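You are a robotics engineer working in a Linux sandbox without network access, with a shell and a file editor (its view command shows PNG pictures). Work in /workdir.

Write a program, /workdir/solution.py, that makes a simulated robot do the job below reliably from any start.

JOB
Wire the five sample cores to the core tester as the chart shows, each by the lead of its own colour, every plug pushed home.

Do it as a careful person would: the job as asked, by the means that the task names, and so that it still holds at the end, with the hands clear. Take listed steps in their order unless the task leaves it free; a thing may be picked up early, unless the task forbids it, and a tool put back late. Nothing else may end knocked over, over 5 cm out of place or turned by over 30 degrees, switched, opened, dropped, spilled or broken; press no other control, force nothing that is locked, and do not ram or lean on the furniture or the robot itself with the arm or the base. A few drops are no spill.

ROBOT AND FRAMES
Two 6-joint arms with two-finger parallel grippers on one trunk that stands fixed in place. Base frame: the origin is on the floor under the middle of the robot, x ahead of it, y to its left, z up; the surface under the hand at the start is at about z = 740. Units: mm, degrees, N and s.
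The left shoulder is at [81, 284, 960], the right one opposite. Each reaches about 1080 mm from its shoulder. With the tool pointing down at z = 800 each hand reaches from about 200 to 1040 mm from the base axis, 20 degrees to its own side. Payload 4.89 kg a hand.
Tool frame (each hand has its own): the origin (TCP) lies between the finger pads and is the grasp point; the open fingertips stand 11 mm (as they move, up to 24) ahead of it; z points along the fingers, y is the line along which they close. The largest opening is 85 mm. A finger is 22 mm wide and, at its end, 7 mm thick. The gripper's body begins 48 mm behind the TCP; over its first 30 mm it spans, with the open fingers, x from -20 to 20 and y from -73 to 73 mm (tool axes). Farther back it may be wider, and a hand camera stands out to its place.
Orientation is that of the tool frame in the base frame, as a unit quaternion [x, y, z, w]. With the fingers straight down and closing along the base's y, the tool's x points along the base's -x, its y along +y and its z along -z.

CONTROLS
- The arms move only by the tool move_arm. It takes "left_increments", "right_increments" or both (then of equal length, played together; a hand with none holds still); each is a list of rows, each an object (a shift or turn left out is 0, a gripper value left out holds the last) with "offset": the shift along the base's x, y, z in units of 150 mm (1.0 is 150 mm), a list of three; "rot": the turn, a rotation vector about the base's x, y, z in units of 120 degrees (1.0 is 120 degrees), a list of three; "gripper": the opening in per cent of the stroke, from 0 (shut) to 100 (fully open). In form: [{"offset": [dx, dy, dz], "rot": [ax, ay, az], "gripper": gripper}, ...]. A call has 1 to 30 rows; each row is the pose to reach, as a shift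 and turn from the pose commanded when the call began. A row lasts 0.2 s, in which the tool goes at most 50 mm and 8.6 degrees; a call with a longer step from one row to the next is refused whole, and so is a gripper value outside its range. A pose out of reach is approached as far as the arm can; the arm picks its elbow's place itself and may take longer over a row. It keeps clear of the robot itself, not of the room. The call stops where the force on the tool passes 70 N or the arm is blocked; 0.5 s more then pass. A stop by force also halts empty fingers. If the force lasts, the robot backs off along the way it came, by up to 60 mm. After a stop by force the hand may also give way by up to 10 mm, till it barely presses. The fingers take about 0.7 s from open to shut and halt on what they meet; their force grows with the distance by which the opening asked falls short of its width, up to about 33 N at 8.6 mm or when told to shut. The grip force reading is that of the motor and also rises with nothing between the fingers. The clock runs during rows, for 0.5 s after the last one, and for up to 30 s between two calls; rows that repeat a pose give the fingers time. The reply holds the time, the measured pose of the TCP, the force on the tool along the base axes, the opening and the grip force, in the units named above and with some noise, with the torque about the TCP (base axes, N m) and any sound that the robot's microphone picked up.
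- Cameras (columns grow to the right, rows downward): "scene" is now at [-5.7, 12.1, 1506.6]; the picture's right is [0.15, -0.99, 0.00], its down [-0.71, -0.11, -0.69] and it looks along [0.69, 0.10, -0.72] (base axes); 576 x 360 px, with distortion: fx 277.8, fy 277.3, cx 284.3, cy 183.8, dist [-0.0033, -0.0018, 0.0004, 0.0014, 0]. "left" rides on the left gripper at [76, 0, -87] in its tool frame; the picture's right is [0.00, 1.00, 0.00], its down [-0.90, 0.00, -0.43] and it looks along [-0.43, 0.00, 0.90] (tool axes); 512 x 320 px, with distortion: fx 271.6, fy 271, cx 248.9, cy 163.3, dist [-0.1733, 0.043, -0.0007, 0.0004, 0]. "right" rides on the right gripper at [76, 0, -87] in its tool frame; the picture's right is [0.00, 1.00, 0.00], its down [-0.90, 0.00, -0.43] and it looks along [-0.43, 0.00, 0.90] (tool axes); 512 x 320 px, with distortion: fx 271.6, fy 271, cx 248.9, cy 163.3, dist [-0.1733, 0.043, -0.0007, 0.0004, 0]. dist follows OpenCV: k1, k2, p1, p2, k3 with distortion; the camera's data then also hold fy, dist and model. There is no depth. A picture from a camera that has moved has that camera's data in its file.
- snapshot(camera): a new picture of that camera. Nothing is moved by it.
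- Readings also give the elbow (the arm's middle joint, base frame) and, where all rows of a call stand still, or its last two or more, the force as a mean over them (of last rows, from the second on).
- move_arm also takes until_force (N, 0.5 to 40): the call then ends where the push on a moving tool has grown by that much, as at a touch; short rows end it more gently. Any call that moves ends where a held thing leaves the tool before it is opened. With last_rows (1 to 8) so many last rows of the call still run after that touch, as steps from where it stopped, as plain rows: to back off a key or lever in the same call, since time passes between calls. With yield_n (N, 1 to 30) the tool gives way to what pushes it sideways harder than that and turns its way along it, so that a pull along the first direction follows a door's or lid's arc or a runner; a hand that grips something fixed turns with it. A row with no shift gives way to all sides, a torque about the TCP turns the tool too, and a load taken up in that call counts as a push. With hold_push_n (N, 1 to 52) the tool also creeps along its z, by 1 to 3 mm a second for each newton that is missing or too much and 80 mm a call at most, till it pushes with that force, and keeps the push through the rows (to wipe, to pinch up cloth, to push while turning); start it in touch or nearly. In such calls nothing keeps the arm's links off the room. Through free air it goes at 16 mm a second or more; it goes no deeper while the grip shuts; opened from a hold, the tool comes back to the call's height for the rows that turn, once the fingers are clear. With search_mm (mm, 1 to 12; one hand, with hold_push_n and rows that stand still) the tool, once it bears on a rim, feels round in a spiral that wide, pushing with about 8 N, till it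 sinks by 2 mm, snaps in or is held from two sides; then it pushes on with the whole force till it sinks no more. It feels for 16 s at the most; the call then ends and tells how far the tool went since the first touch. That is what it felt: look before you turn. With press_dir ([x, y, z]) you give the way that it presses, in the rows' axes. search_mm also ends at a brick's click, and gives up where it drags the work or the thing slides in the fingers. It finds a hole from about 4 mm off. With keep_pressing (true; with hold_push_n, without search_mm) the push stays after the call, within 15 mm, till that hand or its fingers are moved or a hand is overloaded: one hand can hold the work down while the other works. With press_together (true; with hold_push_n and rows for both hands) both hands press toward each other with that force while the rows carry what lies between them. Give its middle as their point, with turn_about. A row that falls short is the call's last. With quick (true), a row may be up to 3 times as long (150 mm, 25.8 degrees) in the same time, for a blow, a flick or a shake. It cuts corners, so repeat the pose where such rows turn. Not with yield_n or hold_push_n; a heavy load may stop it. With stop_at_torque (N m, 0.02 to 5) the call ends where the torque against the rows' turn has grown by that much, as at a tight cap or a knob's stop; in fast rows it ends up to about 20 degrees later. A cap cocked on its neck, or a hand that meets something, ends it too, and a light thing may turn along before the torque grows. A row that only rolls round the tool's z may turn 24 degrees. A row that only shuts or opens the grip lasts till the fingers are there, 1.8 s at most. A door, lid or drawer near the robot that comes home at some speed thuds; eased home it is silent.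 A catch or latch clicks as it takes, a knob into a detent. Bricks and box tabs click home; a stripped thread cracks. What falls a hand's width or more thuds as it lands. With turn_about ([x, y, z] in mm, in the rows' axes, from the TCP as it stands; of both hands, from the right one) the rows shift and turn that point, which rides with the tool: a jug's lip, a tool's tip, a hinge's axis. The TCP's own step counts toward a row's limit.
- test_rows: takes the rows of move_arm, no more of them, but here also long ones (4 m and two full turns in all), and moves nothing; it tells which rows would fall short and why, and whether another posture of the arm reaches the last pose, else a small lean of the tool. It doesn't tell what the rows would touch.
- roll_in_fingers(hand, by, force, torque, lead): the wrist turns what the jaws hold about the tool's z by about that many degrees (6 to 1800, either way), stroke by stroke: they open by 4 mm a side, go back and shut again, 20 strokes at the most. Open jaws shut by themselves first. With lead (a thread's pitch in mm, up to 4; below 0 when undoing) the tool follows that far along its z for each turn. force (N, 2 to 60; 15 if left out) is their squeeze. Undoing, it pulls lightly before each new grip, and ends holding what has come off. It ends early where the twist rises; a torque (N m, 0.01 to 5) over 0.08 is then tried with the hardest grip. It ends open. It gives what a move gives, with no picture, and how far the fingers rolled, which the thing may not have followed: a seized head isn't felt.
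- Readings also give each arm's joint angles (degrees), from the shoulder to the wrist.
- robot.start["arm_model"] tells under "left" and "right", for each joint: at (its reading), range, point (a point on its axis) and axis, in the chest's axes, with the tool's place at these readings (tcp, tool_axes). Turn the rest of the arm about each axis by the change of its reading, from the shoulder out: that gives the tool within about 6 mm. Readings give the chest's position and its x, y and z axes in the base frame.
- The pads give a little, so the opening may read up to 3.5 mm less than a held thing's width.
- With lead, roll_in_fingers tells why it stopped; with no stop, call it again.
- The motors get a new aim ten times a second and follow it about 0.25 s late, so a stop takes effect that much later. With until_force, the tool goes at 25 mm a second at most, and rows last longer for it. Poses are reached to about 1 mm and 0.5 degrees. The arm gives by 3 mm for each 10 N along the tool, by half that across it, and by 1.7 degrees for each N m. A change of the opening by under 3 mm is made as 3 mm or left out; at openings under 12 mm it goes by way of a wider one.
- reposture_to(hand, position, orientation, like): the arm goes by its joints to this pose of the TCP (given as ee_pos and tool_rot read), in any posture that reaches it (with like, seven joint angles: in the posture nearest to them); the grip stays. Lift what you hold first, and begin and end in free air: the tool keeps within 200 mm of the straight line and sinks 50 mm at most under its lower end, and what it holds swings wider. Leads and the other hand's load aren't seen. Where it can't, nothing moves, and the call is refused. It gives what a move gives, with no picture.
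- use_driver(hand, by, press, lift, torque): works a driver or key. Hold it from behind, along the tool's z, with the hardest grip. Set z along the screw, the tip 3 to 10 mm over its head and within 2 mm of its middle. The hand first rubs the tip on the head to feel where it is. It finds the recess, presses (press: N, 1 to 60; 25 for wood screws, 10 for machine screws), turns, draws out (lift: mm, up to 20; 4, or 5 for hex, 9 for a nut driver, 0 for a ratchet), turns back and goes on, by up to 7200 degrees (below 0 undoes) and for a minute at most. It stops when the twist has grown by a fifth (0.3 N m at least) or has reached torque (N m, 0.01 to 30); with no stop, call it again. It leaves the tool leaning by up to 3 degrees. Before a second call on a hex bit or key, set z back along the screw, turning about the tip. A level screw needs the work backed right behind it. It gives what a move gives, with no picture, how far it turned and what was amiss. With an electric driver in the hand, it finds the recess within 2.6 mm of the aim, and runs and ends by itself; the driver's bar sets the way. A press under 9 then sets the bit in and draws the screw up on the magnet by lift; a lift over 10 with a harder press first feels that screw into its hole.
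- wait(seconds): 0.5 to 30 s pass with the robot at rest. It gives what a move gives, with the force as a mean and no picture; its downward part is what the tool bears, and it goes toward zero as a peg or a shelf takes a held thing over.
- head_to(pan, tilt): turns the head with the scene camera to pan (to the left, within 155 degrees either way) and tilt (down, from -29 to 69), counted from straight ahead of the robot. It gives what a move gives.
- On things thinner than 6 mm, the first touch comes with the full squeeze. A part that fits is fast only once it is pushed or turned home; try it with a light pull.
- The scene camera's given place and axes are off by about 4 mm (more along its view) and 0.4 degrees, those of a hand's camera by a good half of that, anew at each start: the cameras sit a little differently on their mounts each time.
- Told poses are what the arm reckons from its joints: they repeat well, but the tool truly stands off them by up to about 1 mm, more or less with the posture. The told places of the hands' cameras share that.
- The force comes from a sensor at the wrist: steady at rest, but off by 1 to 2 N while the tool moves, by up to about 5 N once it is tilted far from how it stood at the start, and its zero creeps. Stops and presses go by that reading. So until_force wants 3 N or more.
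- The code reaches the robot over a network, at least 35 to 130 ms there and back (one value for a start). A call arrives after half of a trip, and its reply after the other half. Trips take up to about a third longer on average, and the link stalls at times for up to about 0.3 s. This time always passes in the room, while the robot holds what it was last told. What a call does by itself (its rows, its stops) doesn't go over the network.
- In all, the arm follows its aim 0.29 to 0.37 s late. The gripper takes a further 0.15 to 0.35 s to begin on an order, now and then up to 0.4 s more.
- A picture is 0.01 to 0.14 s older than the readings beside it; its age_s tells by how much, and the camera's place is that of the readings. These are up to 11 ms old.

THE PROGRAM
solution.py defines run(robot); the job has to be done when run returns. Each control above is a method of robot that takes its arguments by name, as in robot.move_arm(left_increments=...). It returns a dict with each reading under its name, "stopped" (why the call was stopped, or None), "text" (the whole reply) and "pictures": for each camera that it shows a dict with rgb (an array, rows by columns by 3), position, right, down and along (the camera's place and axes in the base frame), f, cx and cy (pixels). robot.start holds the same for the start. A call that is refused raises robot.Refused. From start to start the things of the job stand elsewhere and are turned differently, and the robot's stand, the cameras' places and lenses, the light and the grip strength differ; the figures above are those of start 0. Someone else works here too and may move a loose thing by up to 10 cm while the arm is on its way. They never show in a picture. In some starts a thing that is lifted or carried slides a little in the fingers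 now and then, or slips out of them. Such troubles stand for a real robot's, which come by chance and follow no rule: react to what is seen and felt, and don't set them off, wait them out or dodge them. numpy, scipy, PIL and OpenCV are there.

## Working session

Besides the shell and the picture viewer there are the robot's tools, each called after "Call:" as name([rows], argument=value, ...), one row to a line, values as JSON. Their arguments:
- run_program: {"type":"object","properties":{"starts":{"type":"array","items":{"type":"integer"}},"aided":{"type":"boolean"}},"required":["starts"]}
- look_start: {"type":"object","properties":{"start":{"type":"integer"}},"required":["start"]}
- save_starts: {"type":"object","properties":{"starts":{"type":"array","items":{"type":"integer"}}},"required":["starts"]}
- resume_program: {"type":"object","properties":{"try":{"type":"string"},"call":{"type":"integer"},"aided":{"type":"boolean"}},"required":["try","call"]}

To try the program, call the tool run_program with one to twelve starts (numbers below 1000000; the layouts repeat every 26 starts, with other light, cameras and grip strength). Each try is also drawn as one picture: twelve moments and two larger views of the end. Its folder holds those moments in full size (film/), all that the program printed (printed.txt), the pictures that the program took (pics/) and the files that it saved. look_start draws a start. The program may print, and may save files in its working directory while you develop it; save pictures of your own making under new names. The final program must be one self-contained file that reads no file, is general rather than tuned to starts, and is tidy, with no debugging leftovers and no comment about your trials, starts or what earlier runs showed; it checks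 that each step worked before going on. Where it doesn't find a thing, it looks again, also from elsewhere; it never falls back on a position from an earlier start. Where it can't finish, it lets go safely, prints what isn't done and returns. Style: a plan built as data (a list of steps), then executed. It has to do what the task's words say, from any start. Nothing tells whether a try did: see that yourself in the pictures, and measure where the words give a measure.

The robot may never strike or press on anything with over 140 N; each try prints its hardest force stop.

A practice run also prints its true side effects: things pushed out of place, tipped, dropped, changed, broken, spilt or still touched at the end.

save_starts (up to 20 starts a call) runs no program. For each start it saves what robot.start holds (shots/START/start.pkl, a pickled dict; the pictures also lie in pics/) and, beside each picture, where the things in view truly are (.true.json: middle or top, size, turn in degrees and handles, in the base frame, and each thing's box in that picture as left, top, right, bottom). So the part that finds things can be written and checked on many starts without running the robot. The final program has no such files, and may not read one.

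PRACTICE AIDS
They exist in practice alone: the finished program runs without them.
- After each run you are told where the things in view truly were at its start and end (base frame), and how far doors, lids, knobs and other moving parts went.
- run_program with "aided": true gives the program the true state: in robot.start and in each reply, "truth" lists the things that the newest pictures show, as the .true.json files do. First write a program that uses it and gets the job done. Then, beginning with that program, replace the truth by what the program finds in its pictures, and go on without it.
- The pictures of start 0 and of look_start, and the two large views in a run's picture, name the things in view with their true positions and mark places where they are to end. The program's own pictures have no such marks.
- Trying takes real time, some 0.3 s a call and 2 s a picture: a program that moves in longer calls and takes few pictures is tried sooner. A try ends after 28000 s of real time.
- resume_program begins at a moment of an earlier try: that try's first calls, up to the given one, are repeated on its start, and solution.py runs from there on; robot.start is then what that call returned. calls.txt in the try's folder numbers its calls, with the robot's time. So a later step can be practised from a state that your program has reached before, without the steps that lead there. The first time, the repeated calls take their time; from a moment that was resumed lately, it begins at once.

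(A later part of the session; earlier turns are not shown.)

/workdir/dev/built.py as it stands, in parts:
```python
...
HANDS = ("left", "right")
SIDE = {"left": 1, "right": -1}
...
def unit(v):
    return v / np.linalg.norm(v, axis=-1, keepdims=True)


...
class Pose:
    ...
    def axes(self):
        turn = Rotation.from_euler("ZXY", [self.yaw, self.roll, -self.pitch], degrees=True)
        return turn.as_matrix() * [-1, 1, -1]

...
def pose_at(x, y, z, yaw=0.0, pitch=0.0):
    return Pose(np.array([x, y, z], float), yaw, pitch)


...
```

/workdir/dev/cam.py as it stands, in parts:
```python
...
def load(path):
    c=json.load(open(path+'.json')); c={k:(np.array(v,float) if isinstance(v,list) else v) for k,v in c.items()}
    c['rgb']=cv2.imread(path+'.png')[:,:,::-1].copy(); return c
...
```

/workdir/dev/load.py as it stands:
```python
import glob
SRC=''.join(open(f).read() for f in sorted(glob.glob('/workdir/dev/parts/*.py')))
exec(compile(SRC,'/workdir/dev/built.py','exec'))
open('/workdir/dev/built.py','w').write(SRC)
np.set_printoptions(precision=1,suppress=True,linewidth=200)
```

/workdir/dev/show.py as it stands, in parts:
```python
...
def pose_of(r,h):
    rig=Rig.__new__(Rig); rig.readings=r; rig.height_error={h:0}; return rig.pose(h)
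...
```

```bash
cd /workdir; python dev/show.py runs/011_start2 29 161 | grep -v snap.left | grep -v snap.right | cut -c1-260; python - <<'E'
import pickle
L=pickle.load(open('/workdir/runs/011_start2/spy.pkl','rb'))
for n in(129,161,215): print(L[n-1]['reply']['text'][:900],'\n')
E
```

```text
30 hover_over | l [806.7 364.6 825.2] [ 77  6 -10] F[0 0 0] w22.1 | r [ 708. -156.7 824.7] [-103  6  0] F[0 0 0] w22.1 
33 pick_up | l [804.3 342.2 820. ] [ 76  6 -10] F[0 0 1] w22.1 | r [ 714.5 -134.3 819.8] [-103  6  0] F[0 0 0] w22.1 
34 close_on | l [816.1 346.4 768.1] [ 76  6 -10] F[0 0 0] w22.1 
35 close_on | l [815.1 346.4 767.9] [ 76  6 -10] F[0 0 3] w12.9 
36 slide_out | l [810.9 346.3 768.1] [ 76  6 -10] F[0 0 1] w12.9 
37 slide_out | l [810.9 347.3 768. ] [ 76  6 -10] F[0 0 0] w21.8 
38 slide_out | l [812.1 346.2 768.2] [76 6 -8] F[0 0 1] w21.8 
39 close_on | l [812.1 347.2 767.1] [76 6 -8] F[0 0 0] w21.8 
40 close_on | l [811.8 346. 766.8] [76 6 -8] F[0 0 2] w12.9 
41 close_on | r [ 714. -140.  765.2] [-103  6  0] F[0 1 2] w22.1 
42 close_on | r [ 714.1 -140.  765.5] [-103  6  0] F[0 0 1] w12.9 
43 lift | l [804.5 339.7 805.8] [76 6 -8] F[0 0 0] w12.9 ih[-1. -0.3 0.5] t90 | r [ 715.6 -131.5 804.3] [-103  6  0] F[0 0 0] w12.9 ih[-0.7 0.2 1.4] t91 
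44 draw_clear | l [761.6 342. 821.8] [90 6 0] F[1 0 0] w12.9 ih[-1.4 0.5 0.7] t90 | r [ 762. -135.1 820.4] [-90  6  0] F[0 0 0] w12.9 ih[-0.6 0.4 1.3] t91 
45 carry_to_sockets | l [800.6 202.5 857.8] [ 0 -12  0] F[0 0 0] w12.9 ih[-1. -0.4 0.9] t72 | r [800.  17.3 856.4] [ 0 -12  0] F[0 0 0] w12.9 ih[-0.5 0.1 1.5] t73 
48 carry_to_sockets | l [828.7 203.6 805.3] [0 6 0] F[0 0 0] w12.9 ih[-1. -0.7 1.3] t90 | r [830.  16.9 804.7] [0 6 0] F[0 0 0] w12.9 ih[-0.5 0.6 1.1] t90 
49 feel_for_socket | l [845.7 202.9 805.7] [0 6 0] F[-3 3 1] w12.9 ih[-1.  0.1 0.9] t90 
50 push_home | l [854.9 202.8 804.8] [0 5 0] F[-22  4  2] w12.9 ih[-2.8 0.2 1.9] t90  heard: snap
51 feel_for_socket | r [846.2 17.3 803.7] [-1 6 0] F[-3 0 1] w12.9 ih[-0.7 0.1 1.1] t90 
52 push_home | r [855.1 17.2 803. ] [0 5 0] F[-23 -4  2] w12.9 ih[-2.2 0.3 1.9] t91  heard: snap
53 let_go | l [861.5 202.2 806.1] [0 6 0] F[0 0 0] w21.8 | r [861.6 17.1 803.4] [0 6 0] F[-5 0 2] w22.4 
54 let_go | l [854.8 202.9 898.8] [0 6 0] F[1 0 0] w21.8 | r [856.1 16.5 898.8] [0 6 0] F[0 0 0] w22.4 
55 survey_bench | l [852. 339.6 948.7] [ 0 -8 0] F[0 0 0] w21.8 | r [ 852.7 -119.8 949.1] [ 0 -8 0] F[0 0 0] w22.4 
58 survey_bench | l [697.8 339.2 949. ] [ 0 -8 0] F[0 0 0] w21.8 | r [ 698.1 -120.8 949. ] [ 0 -8 0] F[0 0 0] w22.4 
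61 hover_over | l [842.1 403.6 825.8] [ 88  6 -12] F[0 0 1] w21.8 | r [ 807.3 -125.8 823.3] [-92  6 24] F[0 1 0] w22.4 
64 pick_up | l [841.5 382.1 820.4] [ 88  6 -14] F[-1 0 0] w21.8 | r [ 812.4 -103.  818.5] [-92  6 24] F[0 0 0] w22.4 
65 close_on | l [854.4 387. 768.2] [ 87  6 -14] F[0 0 1] w21.8 
66 close_on | l [854.1 387.9 767.7] [ 88  6 -14] F[0 0 2] w12.9 
67 slide_out | l [834.6 388.5 767.6] [ 88  6 -14] F[0 0 0] w12.9 
68 slide_out | l [834.8 388.4 768. ] [ 88  6 -14] F[1 0 2] w21.8 
69 slide_out | l [836.8 388.6 767.9] [87 6 -8] F[0 0 0] w21.8 
70 close_on | l [836.9 387.6 767. ] [87 6 -8] F[0 0 0] w21.8 
71 close_on | l [836.9 388.7 766.8] [87 6 -8] F[0 0 2] w12.9 
72 close_on | r [ 834.9 -109.5 770.2] [-92  6 24] F[1 0 0] w22.4 
73 close_on | r [ 834.2 -108.7 769.4] [-92  6 24] F[0 1 2] w11.9 
74 slide_out | r [ 810.4 -108.  769. ] [-92  6 24] F[1 1 0] w0.0 stopped in row 4 (right hand): the held thing left the tool; the commanded pose 
75 let_go | l [836.9 388.8 767.3] [87 6 -8] F[1 0 2] w21.8 | r [ 810.5 -108.2 769.2] [-92  6 24] F[1 0 1] w21.8 
76 let_go | l [828.4 382.8 898. ] [87 6 -8] F[0 0 0] w21.8 | r [ 785.8 -101.6 899. ] [-92  6 24] F[1 0 0] w22.1 
77 survey_bench | l [851.9 339.6 949.6] [ 0 -8 0] F[0 0 0] w21.8 | r [ 852.5 -120.5 949.8] [ 0 -8 0] F[0 1 1] w22.1 
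80 survey_bench | l [697.4 339. 948.3] [ 0 -8 0] F[0 0 0] w21.8 | r [ 698. -120.5 948.6] [ 0 -8 0] F[1 0 0] w22.1 
83 hover_over | l [829. 405.5 826.5] [86 6 -8] F[0 0 1] w21.8 | r [ 807.8 -124.7 825.4] [-92  6 20] F[0 1 0] w22.1 
86 pick_up | l [825. 383.6 819.5] [ 86  6 -12] F[0 0 0] w21.8 | r [ 811.7 -102.3 818.8] [-92  6 20] F[0 0 0] w22.1 
87 close_on | l [836.3 389.1 768.1] [ 86  6 -12] F[0 0 0] w21.8 
88 close_on | l [836.1 389. 767.8] [ 86  6 -12] F[0 0 2] w12.9 
89 slide_out | l [828.8 388.8 767.8] [ 86  6 -12] F[1 0 0] w12.9 
90 slide_out | l [827.8 388.7 768. ] [ 86  6 -12] F[0 0 1] w21.8 
91 slide_out | l [830.7 390. 768.2] [86 6 -8] F[0 0 0] w21.8 
92 close_on | l [829.7 388.9 767.1] [86 6 -8] F[0 0 0] w21.8 
93 close_on | l [829.8 388.9 766.8] [86 6 -8] F[0 0 2] w12.9 
94 close_on | r [ 830.6 -108.6 770.1] [-92  6 20] F[1 1 0] w22.1 
95 close_on | r [ 830.5 -107.7 768.9] [-92  6 20] F[ 0 -1 3] w12.9 
96 slide_out | r [ 806.8 -107.4 769. ] [-92  6 20] F[1 1 0] w12.9 
97 slide_out | r [ 806.7 -107.4 769.2] [-92  6 20] F[1 1 0] w22.4 
98 slide_out | r [ 811.5 -107.8 767.7] [-92  6  8] F[0 0 0] w22.4 
99 close_on | r [ 811.8 -107.7 767.8] [-92  6  8] F[0 0 0] w22.4 
100 close_on | r [ 811.6 -107.6 767.5] [-92  6  8] F[0 0 2] w12.9 
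101 lift | l [824.1 381.6 805.2] [86 6 -8] F[0 0 0] w12.9 ih[-2.3 0.5 1.2] t90 | r [806.3 -99.2 806.6] [-92  6  8] F[0 1 0] w12.9 ih[-2.1 0.2 1.1] t91 
102 draw_clear | l [589.7 379. 822.3] [90 6 0] F[1 0 0] w12.9 ih[-1.9 -0.2 1.3] t90 | r [590.4 -98.1 822.5] [-90  6  0] F[1 0 0] w12.9 ih[-1.8 -0.3 0.5] t90 
103 carry_to_sockets | l [801.3 328.4 858.5] [ 0 -11  0] F[0 0 0] w12.9 ih[-1.6 0.7 0.9] t73 | r [800.8 -66.6 859.4] [ 0 -12  0] F[0 0 0] w12.9 ih[-1.6 -0.3 0.3] t73 
106 carry_to_sockets | l [829.9 329.4 804.9] [0 6 0] F[0 0 0] w12.9 ih[-1.7 -0.4 0.7] t90 | r [829.2 -67.6 805.5] [0 6 0] F[0 0 0] w12.9 ih[-1.9 0.7 0.5] t90 
107 feel_for_socket | l [846.4 329.3 805.9] [0 6 0] F[-3 0 1] w12.9 ih[-2.2 -0.1 0.7] t90 
108 push_home | l [855.6 328.8 805.6] [0 4 0] F[-24  3  4] w12.9 ih[-2.9 0.3 1.1] t90  heard: snap
109 feel_for_socket | r [844.9 -67.4 806.1] [0 6 0] F[-5 0 0] w12.9 ih[-2.5 0.5 1. ] t90 
110 push_home | r [855.9 -67.4 806. ] [0 5 0] F[-22 -1  5] w12.9 ih[-3.2 0.5 1.2] t90  heard: snap
111 let_go | l [855.7 328.8 805.5] [0 5 0] F[0 0 0] w21.8 | r [855.9 -67.4 806. ] [0 5 0] F[0 0 0] w21.8 
112 let_go | l [857.7 328.9 898.5] [0 6 0] F[0 0 0] w21.8 | r [858.4 -67.3 898.7] [0 6 0] F[ 0 0 -1] w21.8 
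113 survey_bench | l [852.3 339.3 949.4] [ 0 -8 0] F[0 0 0] w21.8 | r [ 852.7 -120.4 949.6] [ 0 -8 0] F[0 0 0] w21.8 
116 survey_bench | l [696.8 339.8 948.7] [ 0 -8 -1] F[ 0 0 -1] w21.8 | r [ 696.3 -121.1 948.7] [ 0 -8 0] F[0 0 0] w21.8 
119 hover_over | l [725.5 337.9 824.6] [82 6 1] F[0 0 0] w21.8 | r [ 658.6 -186.2 825.5] [-98  6  1] F[0 0 0] w21.8 
122 pick_up | l [724.5 316.4 819.3] [82 6 0] F[0 0 0] w21.8 | r [ 662.7 -164.7 818.9] [-97  6  0] F[0 0 0] w21.8 
123 close_on | l [725.9 322.4 764.9] [81 6 0] F[1 0 1] w21.8 stopped in row 2 (left hand): the force on the tool changed by as much as was as
124 close_on | l [725.9 322.4 765.3] [82 6 0] F[0 0 1] w12.9 
125 close_on | r [ 661.9 -169.7 765.2] [-97  6  0] F[0 0 0] w21.8 
126 close_on | r [ 663.1 -169.6 765.3] [-98  6  0] F[0 0 3] w12.9 
127 lift | l [724.8 314.6 804.9] [82 6 0] F[0 0 0] w12.9 ih[-1.2 -0.1 0.9] t90 | r [ 663.6 -161.8 805. ] [-98  6  0] F[0 0 0] w12.9 ih[-0.7 0.4 0.5] t90 
128 draw_clear | l [590.2 315.1 820.5] [90 6 0] F[1 0 0] w12.9 ih[-0.9 -0.  1.3] t90 | r [ 591. -162.1 820.3] [-91  6  0] F[0 0 0] w12.9 ih[-0.1 0.7 0.2] t90 
129 carry_to_sockets | l [799.9 285.9 855.7] [ 0 -12  0] F[0 0 0] w12.9 ih[-1.5 -0.1 1. ] t72 | r [788.5 58.7 860.9] [ 0 -11  0] F[0 0 0] w12.9 ih[-0.5 0.9 0.9] t73 
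130 recover | l [726.3 323.2 790.7] [82 6 0] F[0 0 0] w12.9 ih[-1.7 -0.7 1.1] t90 | r [ 662.8 -169.2 790.4] [-97  6  0] F[0 0 0] w12.9 ih[-0.1 0.3 1.1] t90 
131 put_down | l [726. 323. 765.4] [82 6 0] F[0 0 1] w12.9 ih[-1.6 -0.  1.4] t90 
132 put_down | r [ 662.9 -169.  765.3] [-98  6  0] F[0 0 0] w12.9 ih[0.2 0.3 1.3] t90 
133 let_go | l [726.1 322.9 765.4] [82 6 0] F[1 0 0] w22.4 | r [ 662.9 -169.  765.3] [-98  6  0] F[0 0 0] w22.4 
134 let_go | l [725.4 316.8 899.1] [82 6 0] F[1 0 0] w22.4 | r [ 663.9 -163.1 900.1] [-98  6  0] F[1 0 0] w22.4 
135 survey_bench | l [852.7 339.8 949.4] [ 0 -8 0] F[0 0 0] w22.4 | r [ 851.7 -120.5 949.7] [ 0 -8 0] F[0 0 0] w22.4 
138 survey_bench | l [696.7 338.8 948.6] [ 0 -8 0] F[0 0 0] w22.4 | r [ 697.4 -120.7 949.2] [ 0 -8 0] F[0 0 0] w22.4 
141 hover_over | l [728.9 338.9 824.3] [81 6 0] F[0 0 0] w22.4 | r [ 658.8 -186.3 823.6] [-98  6  0] F[0 0 0] w22.4 
144 pick_up | l [726.1 316.8 819.5] [80 6 0] F[0 0 0] w22.4 | r [ 664.5 -164.  819.4] [-98  6  0] F[0 0 0] w22.4 
145 close_on | l [726.2 322.1 765.3] [80 6 0] F[0 0 0] w22.4 stopped in row 2 (left hand): the force on the tool changed by as much as was as
146 close_on | l [727.4 322.4 765.2] [80 6 0] F[1 0 1] w12.9 
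147 close_on | r [ 663.3 -170.1 765.3] [-98  6  0] F[1 0 0] w22.4 
148 close_on | r [ 663.1 -168.9 765.6] [-98  6  0] F[1 0 2] w12.9 
149 lift | l [726.1 314.5 804.4] [81 6 0] F[1 0 0] w12.9 ih[-1.1 0.1 1.3] t90 | r [ 664. -161.8 804.5] [-98  6  0] F[0 0 0] w12.9 ih[-0.9 0.1 0.4] t90 
150 draw_clear | l [590.8 314.7 820.5] [90 6 0] F[1 0 0] w12.9 ih[-0.3 -0.8 1.2] t90 | r [ 590.1 -161.2 821.3] [-90  6  0] F[ 1 0 -1] w12.9 ih[-0.5 -0.5 0.5] t90 
151 carry_to_sockets | l [800. 286.1 856.4] [ 0 -12  0] F[0 0 0] w12.9 ih[-0.3 -0.6 0.5] t73 | r [789.8 57.6 860.2] [ 0 -11  0] F[0 0 0] w12.9 ih[-1.1 -0.1 0.7] t74 
154 carry_to_sockets | l [829.5 286.8 804.3] [0 6 0] F[0 0 0] w12.9 ih[-1. -0.3 0.5] t90 | r [829.4 58.2 803.7] [0 6 0] F[0 0 0] w12.9 ih[-0.6 -0.6 1.1] t90 
155 feel_for_socket | l [846.8 287. 804. ] [0 6 0] F[-5 2 0] w12.9 ih[-0.4 -0.6 0.7] t90 
156 push_home | l [854.8 287.1 803.5] [0 5 0] F[-24  3  3] w12.9 ih[-2.1 -0.6 1.4] t90  heard: snap
157 feel_for_socket | r [845.6 58.8 804.1] [0 6 0] F[-3 2 0] w12.9 ih[-0.8 -0.2 0.7] t90 
158 push_home | r [853.9 59.1 803.8] [0 5 0] F[-23 -2  3] w12.9 ih[-1.7 -0.4 1.2] t90  heard: snap
159 let_go | l [861.3 286.2 803.6] [0 6 0] F[0 0 0] w22.4 | r [861.6 58.1 803.9] [0 6 0] F[-4 -1 2] w21.1 
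160 let_go | l [855.9 285.6 898.9] [0 6 0] F[0 0 0] w22.4 | r [855.9 58.6 898.6] [0 6 0] F[0 0 0] w21.8 
161 survey_bench | l [855.8 285.9 923.4] [0 6 0] F[0 0 0] w22.4 | r [854.8 57.4 914.7] [0 6 0] F[0 0 0] w21.8 
time_s: 204.5
left_ee_pos: [799.9, 285.9, 855.7]
left_tool_rot: [0.002, 0.995, -0.001, -0.102]
left_ft_force: [0.1, -0.2, -0.4]
left_moment: [0.01, 0.01, -0.01]
left_width: 12.9
left_gripper_force: 29.1
left_joint angles: [0.0, 48.9, 0.0, 59.9, 97.1, 89.9, -0.4]
left_elbow: [380.0, 412.9, 1239.1]
right_ee_pos: [788.5, 58.7, 860.9]
right_tool_rot: [-0.002, 0.995, 0.001, -0.095]
right_ft_force: [0.3, 0.2, -0.3]
right_moment: [0.0, 0.04, 0.02]
right_width: 12.9
right_gripper_force: 29.0
right_joint angles: [23.3, 77.8, 0.0, 2.5, 70.3, 85.7, 22.6]
right_elbow: [439.3, -249.9, 1050.0]
right hand out of reach, approached as far as the arm can: row 21 (row 21: joint 3 at its end (1 is at the shoulder); short by 13.0 mm and 1.0 degrees)
left joints allow a turn about the tool's z of: [170.0, -170.0]
right joints allow a turn about the tool's z of: [150.0, -190.0]
chest position: [-0.1, -0.0, 960 

time_s: 269.4
left_ee_pos: [855.8, 285.9, 923.4]
left_tool_rot: [-0.001, 0.999, -0.001, 0.052]
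left_ft_force: [0.3, -0.1, 0.3]
left_moment: [0.02, 0.03, 0.0]
left_width: 22.4
left_gripper_force: 0.1
left_joint angles: [0.0, 44.0, 0.0, 62.6, 112.5, 89.9, 0.1]
left_elbow: [355.0, 412.9, 1266.1]
right_ee_pos: [854.8, 57.4, 914.7]
right_tool_rot: [0.004, 0.999, -0.001, 0.054]
right_ft_force: [-0.1, 0.5, 0.0]
right_moment: [-0.05, -0.04, 0.0]
right_width: 21.8
right_gripper_force: 0.0
right_joint angles: [23.4, 76.3, 0.0, 1.1, 83.1, 92.6, 23.6]
right_elbow: [436.0, -250.0, 1061.1]
right hand out of reach, approached as far as the arm can: row 1 (row 1: joint 3 at its end (1 is at the shoulder); short by 9.0 mm and 0.0 degrees)
left joints allow a turn about the tool's z of: [170.0, -170.0]
right joints allow a turn about the tool's z of: [150.0, -190.0]
chest position: [-0.1, 0.2, 960.0]
ches 

time_s: 368.6
left_ee_pos: [856.8, 244.7, 898.9]
left_tool_rot: [0.001, 0.999, -0.002, 0.054]
left_ft_force: [0.3, 0.1, -0.5]
left_moment: [-0.02, 0.02, -0.02]
left_width: 22.4
left_gripper_force: 0.0
left_joint angles: [3.0, 46.3, 0.0, 62.2, 114.8, 90.1, 2.8]
left_elbow: [366.8, 396.9, 1252.7]
right_ee_pos: [857.4, -110.2, 898.1]
right_tool_rot: [-0.002, 0.999, 0.003, 0.054]
right_ft_force: [-0.1, 0.6, -0.3]
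right_moment: [-0.08, -0.04, 0.0]
right_width: 22.4
right_gripper_force: 0.1
right_joint angles: [12.5, 52.8, 0.0, 50.3, 109.2, 91.0, 12.2]
right_elbow: [389.2, -340.0, 1217.0]
left joints allow a turn about the tool's z of: [170.0, -170.0]
right joints allow a turn about the tool's z of: [160.0, -180.0]
chest position: [0.3, -0.1, 960.2]
chest axes: [[1.0, 0.0, -0.0002], [0.0, 1.0, 0.0], [0.0002, 0.0, 1.0]]
head pan, tilt: [1.9, 43.5] 
```

```bash
cd /workdir; cat > tmp/t.py <<'E'
import sys,pickle; sys.path.insert(0,'dev')
from load import *
d=pickle.load(open('shots/21/start.pkl','rb')); M=d['arm_model']['right']; print(M)
E
python tmp/t.py | cut -c1-1800
```

```text
{'at': [4.41, 5.49, 0.0, 98.01, 103.53, 89.97, 4.41], 'range': [[-170.0, 170.0], [-95.0, 112.0], [0.0, 0.0], [2.0, 164.0], [-66.0, 273.0], [-170.0, 170.0], [-175.0, 175.0]], 'point': [[60.0, -420.0, 0.0], [49.4, -282.4, 0.0], [49.4, -282.4, 0.0], [100.0, -409.9, 423.1], [480.0, -380.6, 331.6], [470.3, -254.0, 331.6], [570.0, -246.2, 231.7]], 'axis': [[0.0, 0.0, 1.0], [-0.0769, 0.997, 0.0], [0.0, 0.0, 0.0], [-0.0769, 0.997, 0.0], [0.0769, -0.997, 0.0], [-0.997, -0.0769, -0.0007], [0.0007, 0.0005, -1.0]], 'slides': [False, False, False, False, False, False, False], 'tcp': [570.1, -246.2, 89.6], 'tool_axes': [[-1.0, 0.0001, -0.0007], [0.0001, 1.0, 0.0005], [0.0007, 0.0005, -1.0]]}
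```

```bash
cd /workdir; cat > tmp/reach.py <<'E'
import sys,pickle; sys.path.insert(0,'dev')
from load import *; from show import pose_of
# UR5e-like: base at (60,-420,960), offset 133, upper 425, fore 392, d5=100, tool 242
def reach(hand,p):
    s=SIDE[hand]; z=p.axes[:,2]; w=p.position-242*z-np.array([60,420*s,960])
    r=np.hypot(*w[:2]); a=np.arctan2(w[1],w[0])+s*np.arcsin(133/r); n=np.array([-np.sin(a),np.cos(a),0]); f=np.array([np.cos(a),np.sin(a),0])
    j=unit(np.cross(n,z)); j=j*np.sign(j@f); q=w-100*j
    return np.hypot(q@f,q[2])
if __name__=='__main__':
    L=pickle.load(open('runs/011_start2/spy.pkl','rb'))
    for n in(129,161,215,45,50): r=L[n-1]['reply']; print([(round(reach(h,pose_of(r,h)),1),r[h+'_joint angles'][3]) for h in HANDS])
    for p in [pose_at(862,109,805,0,6),pose_at(862,109,830,0,6),pose_at(830,109,830,0,6),pose_at(800,109,857,0,-12),pose_at(800,109,857,0,6),pose_at(856,109,865,0,6),pose_at(856,109,865,0,15),pose_at(820,109,900,0,6),pose_at(650,109,930,0,6),pose_at(852,-70,950,0,-8),pose_at(852,50,950,0,-8),pose_at(894,25,910,0,-8),pose_at(829,60,860,0,20),pose_at(830,20,920,-90,6),pose_at(830,20,825,-90,6)]: print(p.position,p.angles,round(reach('right',p)))
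E
python tmp/reach.py
```

```text
[(np.float64(707.9), 59.9), (np.float64(816.9), 2.5)]
[(np.float64(698.7), 62.6), (np.float64(817.2), 1.1)]
[(np.float64(700.1), 62.2), (np.float64(739.8), 50.3)]
[(np.float64(728.7), 54.1), (np.float64(808.1), 17.1)]
[(np.float64(698.5), 62.5), (np.float64(757.6), 43.8)]
[862. 109. 805.] [0. 6. 0.] 834
[862. 109. 830.] [0. 6. 0.] 837
[830. 109. 830.] [0. 6. 0.] 811
[800. 109. 857.] [  0. -12.   0.] 857
[800. 109. 857.] [0. 6. 0.] 790
[856. 109. 865.] [0. 6. 0.] 837
[856. 109. 865.] [ 0. 15.  0.] 805
[820. 109. 900.] [0. 6. 0.] 814
[650. 109. 930.] [0. 6. 0.] 693
[852. -70. 950.] [ 0. -8.  0.] 824
[852.  50. 950.] [ 0. -8.  0.] 876
[894.  25. 910.] [ 0. -8.  0.] 890
[829.  60. 860.] [ 0. 20.  0.] 738
[830.  20. 920.] [-90.   6.   0.] 816
[830.  20. 825.] [-90.   6.   0.] 797
```

```bash
cd /workdir; python - <<'E'
import pickle
for run in('011_start2','011_start21'):
  L=pickle.load(open(f'/workdir/runs/{run}/spy.pkl','rb')); k=0
  for i,e in enumerate(L):
    if e['tag']=='push_home' and 'left_increments' in e['kw']:
        print(run,e['n'],[(f['reply']['left_ee_pos'][0],f['reply']['left_ft_force'][0],f['reply']['right_ee_pos'][0],f['reply']['right_ft_force'][0]) for f in L[i:i+4]])
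L=pickle.load(open(f'/workdir/runs/011_start2/spy.pkl','rb'))
for n in(50,108): print([l for l in L[n-1]['reply']['text'].splitlines() if not l.startswith(('right','chest','left_j','left_e','left_t','left_m'))])
E
python dev/show.py runs/011_start21 29 155 | grep "carry_to\|feel\|close_on.*stopp" | cut -c1-200 | head -40; grep -v "inspect\|recover\|SETBACK the right hand fell\|feel\|push\|let_go\|carry" runs/011_start21/trace.txt | cut -c1-250
```

```text
011_start2 50 [(854.9, -21.7, 829.5, 0.1), (854.9, -21.1, 846.2, -3.1), (854.9, -20.0, 855.1, -22.7), (861.5, -0.5, 861.6, -4.6)]
011_start2 108 [(855.6, -23.5, 828.7, 0.0), (855.8, -22.4, 844.9, -5.4), (855.7, -21.0, 855.9, -22.1), (855.7, -0.3, 855.9, -0.1)]
011_start2 156 [(854.8, -23.5, 828.9, 0.4), (854.8, -23.1, 845.6, -2.6), (854.8, -21.7, 853.9, -23.2), (861.3, 0.4, 861.6, -3.8)]
011_start2 185 [(855.7, -22.5, 829.7, 0.1), (855.8, -22.1, 846.3, -3.1), (855.8, -21.3, 855.9, -20.5), (855.7, 0.0, 855.8, -0.2)]
011_start2 211 [(855.3, -22.5, 829.2, 0.3), (855.4, -22.1, 845.7, -2.5), (855.4, -20.3, 855.0, -22.9), (855.3, -0.6, 854.9, -0.5)]
011_start21 45 [(853.0, -22.9, 829.8, 0.1), (853.0, -22.2, 846.3, -6.3), (853.0, -21.0, 853.0, -26.0), (859.9, -0.2, 861.1, -0.4)]
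011_start21 71 [(854.0, -24.2, 830.6, 0.0), (854.2, -26.0, 846.3, -4.5), (854.2, -24.3, 853.4, -25.0), (854.2, -0.1, 853.3, -0.8)]
011_start21 97 [(853.5, -26.0, 829.3, -0.4), (853.5, -25.4, 846.6, -5.8), (853.5, -23.8, 853.4, -25.0), (853.5, -0.2, 853.3, -0.5)]
011_start21 123 [(854.2, -27.1, 830.4, -0.5), (854.2, -26.8, 847.1, -5.3), (854.2, -25.0, 854.0, -25.0), (854.2, -0.4, 854.0, -0.9)]
011_start21 149 [(853.6, -25.4, 830.8, -0.7), (853.7, -24.4, 847.2, -7.5), (853.7, -23.0, 854.1, -24.5), (853.6, -0.3, 854.0, -1.0)]
['time_s: 62.1', 'left_ft_force: [-21.7, 4.0, 2.5]', 'left_width: 12.9', 'left_gripper_force: 28.2', "left joints allow a turn about the tool's z of: [180.0, -170.0]", 'head pan, tilt: [1.9, 43.5]', 'heard: snap']
['time_s: 162.9', 'left_ft_force: [-23.5, 3.2, 4.1]', 'left_width: 12.9', 'left_gripper_force: 28.5', "left joints allow a turn about the tool's z of: [170.0, -170.0]", 'head pan, tilt: [1.9, 43.5]', 'heard: snap']
34 close_on | l [809. 270.1 767. ] [96 6 -8] F[0 2 1] w21.6 stopped in row 2 (left hand): the force on the tool changed by as much as was as
40 carry_to_sockets | l [801. 152.5 858.2] [ 0 -12  0] F[0 0 1] w12.8 ih[-0.  0.1 1.4] t72 | r [801.6 -31.7 857.6] [ 0 -12  0] F[-1 0 0] w12.8 ih[ 0.2 -1.6 0.2] t72 
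41 carry_to_sockets/measure_grip snap left
42 carry_to_sockets/measure_grip snap right
43 carry_to_sockets | l [829.6 152.6 805.8] [0 6 0] F[ 1 1 -1] w12.8 ih[-0.4 -0.2 1.5] t90 | r [830.4 -31.4 804.9] [0 6 0] F[ 0 -1 0] w12.8 ih[-0.3 -0.7 0.5] t90 
44 feel_for_socket | l [845.8 153. 805.8] [0 6 0] F[-5 2 2] w12.8 ih[-0.7 -0.6 1.5] t90 
46 feel_for_socket | r [846.3 -31.9 805.6] [0 6 0] F[-6 0 2] w12.8 ih[-0.2 -1.3 -0.2] t90 
62 close_on | r [ 681.7 -236.3 765.4] [-92  6  0] F[0 1 1] w22.4 stopped in row 2 (right hand): the force on the tool changed by as much as was a
66 carry_to_sockets | l [802. 237.5 856.5] [ 0 -12  0] F[-1 1 0] w12.8 ih[-0.4 0.7 0.9] t72 | r [800.  10.1 857.2] [ 0 -12  0] F[-1 0 0] w12.8 ih[-0.6 -1.3 0.5] t72 
67 carry_to_sockets/measure_grip snap left
68 carry_to_sockets/measure_grip snap right
69 carry_to_sockets | l [830.7 237.2 803.4] [0 6 0] F[0 1 0] w12.8 ih[-0.6 -0.  1. ] t90 | r [831.  9.8 803.9] [0 6 0] F[0 0 0] w12.8 ih[-0.9 -0.9 0.6] t90 
70 feel_for_socket | l [847.3 237.1 804.1] [0 6 0] F[-6 0 1] w12.8 ih[-0.1 0.2 1.4] t90 
72 feel_for_socket | r [846.3 10.4 804.5] [0 6 0] F[-4 -2 1] w12.8 ih[-1.2 -1.5 -0. ] t90 
86 close_on | l [606.7 253. 764.9] [94 6 0] F[0 1 1] w22.4 stopped in row 2 (left hand): the force on the tool changed by as much as was as
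92 carry_to_sockets | l [800.8 111.5 856.8] [ 0 -12  0] F[0 0 1] w12.8 ih[-0.7 0.5 1.7] t73 | r [800.6 -73. 857.4] [ 0 -12  0] F[-1 0 0] w12.8 ih[-1.4 -0.9 0.5] t72 
93 carry_to_sockets/measure_grip snap left
94 carry_to_sockets/measure_grip snap right
95 carry_to_sockets | l [829.4 111.3 803.4] [0 6 0] F[0 0 0] w12.8 ih[-0.2 -0.4 1. ] t90 | r [830.4 -73.4 804.5] [0 6 0] F[0 0 1] w12.8 ih[-1.7 -1.5 0.3] t90 
96 feel_for_socket | l [846.5 111. 803.8] [0 6 0] F[-3 -1 1] w12.8 ih[-1.5 -0.1 1.5] t90 
98 feel_for_socket | r [846.6 -73.6 804.6] [0 6 0] F[-6 -2 1] w12.8 ih[-0.8 -1.2 0.3] t90 
112 close_on | l [728.5 340.8 765. ] [92 6 0] F[1 0 1] w22.4 stopped in row 2 (left hand): the force on the tool changed by as much as was as
118 carry_to_sockets | l [801.1 280. 855. ] [ 0 -12  0] F[-1 1 0] w12.8 ih[-0.6 0.1 1.6] t72 | r [ 801.3 -115.2 856.4] [ 0 -12  0] F[-1 0 0] w12.8 ih[-1.3 -0.7 -0.1] t72 
119 carry_to_sockets/measure_grip snap left
120 carry_to_sockets/measure_grip snap right
121 carry_to_sockets | l [830.1 279.5 804.3] [0 6 0] F[0 1 1] w12.8 ih[-0.7 -0.3 1.2] t90 | r [ 830.9 -115.4 804.6] [0 6 0] F[-1 0 1] w12.8 ih[-1.2 -0.5 -0.1] t90 
122 feel_for_socket | l [846.8 279.2 803.8] [0 6 0] F[-4 1 0] w12.8 ih[-1.5 0.1 1.6] t90 
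124 feel_for_socket | r [ 847.1 -115.8 804.2] [0 6 0] F[-5 -1 2] w12.8 ih[-1.6 -1.  0.2] t90 
138 close_on | l [645.5 330.3 765. ] [90 6 0] F[0 1 1] w22.4 stopped in row 2 (left hand): the force on the tool changed by as much as was as
144 carry_to_sockets | l [800.9 195.1 855.6] [ 0 -12  0] F[-1 1 1] w12.8 ih[-1.3 0.2 0.9] t72 | r [ 801.4 -157.4 856.5] [ 0 -12  0] F[-1 0 0] w12.8 ih[ 0.2 -1.5 0.1] t72 
145 carry_to_sockets/measure_grip snap left
146 carry_to_sockets/measure_grip snap right
147 carry_to_sockets | l [830.3 195.6 804.4] [0 6 0] F[0 1 0] w12.8 ih[-1.2 0.6 1.1] t90 | r [ 831.4 -157.9 804.3] [0 6 0] F[-1 0 1] w12.8 ih[-0.2 -1.1 0.1] t90 
148 feel_for_socket | l [846.1 195. 803.9] [0 6 0] F[-3 -1 1] w12.8 ih[-1.1 0.2 1.5] t90 
150 feel_for_socket | r [ 847.2 -157.5 804.7] [0 6 0] F[-8 -2 3] w12.8 ih[ 0. -1.4 -0.3] t90 
#0 t=0 measure_boxes
#23 t=16 survey_bench
    {'brown': [([698, -254], 0.97), ([801, 244], 0.96)], 'black': [([846, -235], 1.0), ([811, 282], 0.89)], 'grey': [([642, -252], 0.95), ([605, 264], 0.91)], 'blue': [([726, 352], 0.99), ([761, -164], 0.99)], 'green': [([651, -176], 0.99), ([644, 34
#29 t=20 confirm 
#29 t=20 pick_up {'left': ('black', array([811., 282.]), 94), 'right': ('black', array([ 846., -235.]), -86)} True
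#49 t=62 confirm 
    {'brown': [([781, 259], 0.98), ([681, -247], 0.98)], 'grey': [([641, -252], 0.93), ([605, 264], 0.92)], 'blue': [([727, 353], 0.99), ([763, -164], 0.99)], 'green': [([652, -177], 0.99), ([645, 342], 0.99)]}
   SETBACK the brown lead has moved
#55 t=66 confirm 
#55 t=66 pick_up {'left': ('brown', array([781., 259.]), 77), 'right': ('brown', array([ 681., -247.]), -92)} True
#75 t=116 confirm 
    {'grey': [([642, -251], 0.93), ([605, 264], 0.92)], 'blue': [([727, 352], 0.99), ([763, -164], 0.99)], 'green': [([652, -176], 0.99), ([645, 342], 0.98)]}
#81 t=120 pick_up {'left': ('grey', array([605., 264.]), 94), 'right': ('grey', array([ 641., -252.]), -87)} True
#101 t=164 confirm 
    {'blue': [([728, 353], 0.99), ([763, -165], 0.99)], 'green': [([652, -177], 1.0), ([645, 342], 0.99)]}
#107 t=168 pick_up {'left': ('blue', array([727., 353.]), 92), 'right': ('blue', array([ 763., -164.]), -86)} True
#127 t=217 confirm 
    {'green': [([652, -176], 0.99), ([644, 342], 0.98)]}
#133 t=221 pick_up {'left': ('green', array([645., 342.]), 90), 'right': ('green', array([ 652., -177.]), -89)} True
#190 t=309 park
```

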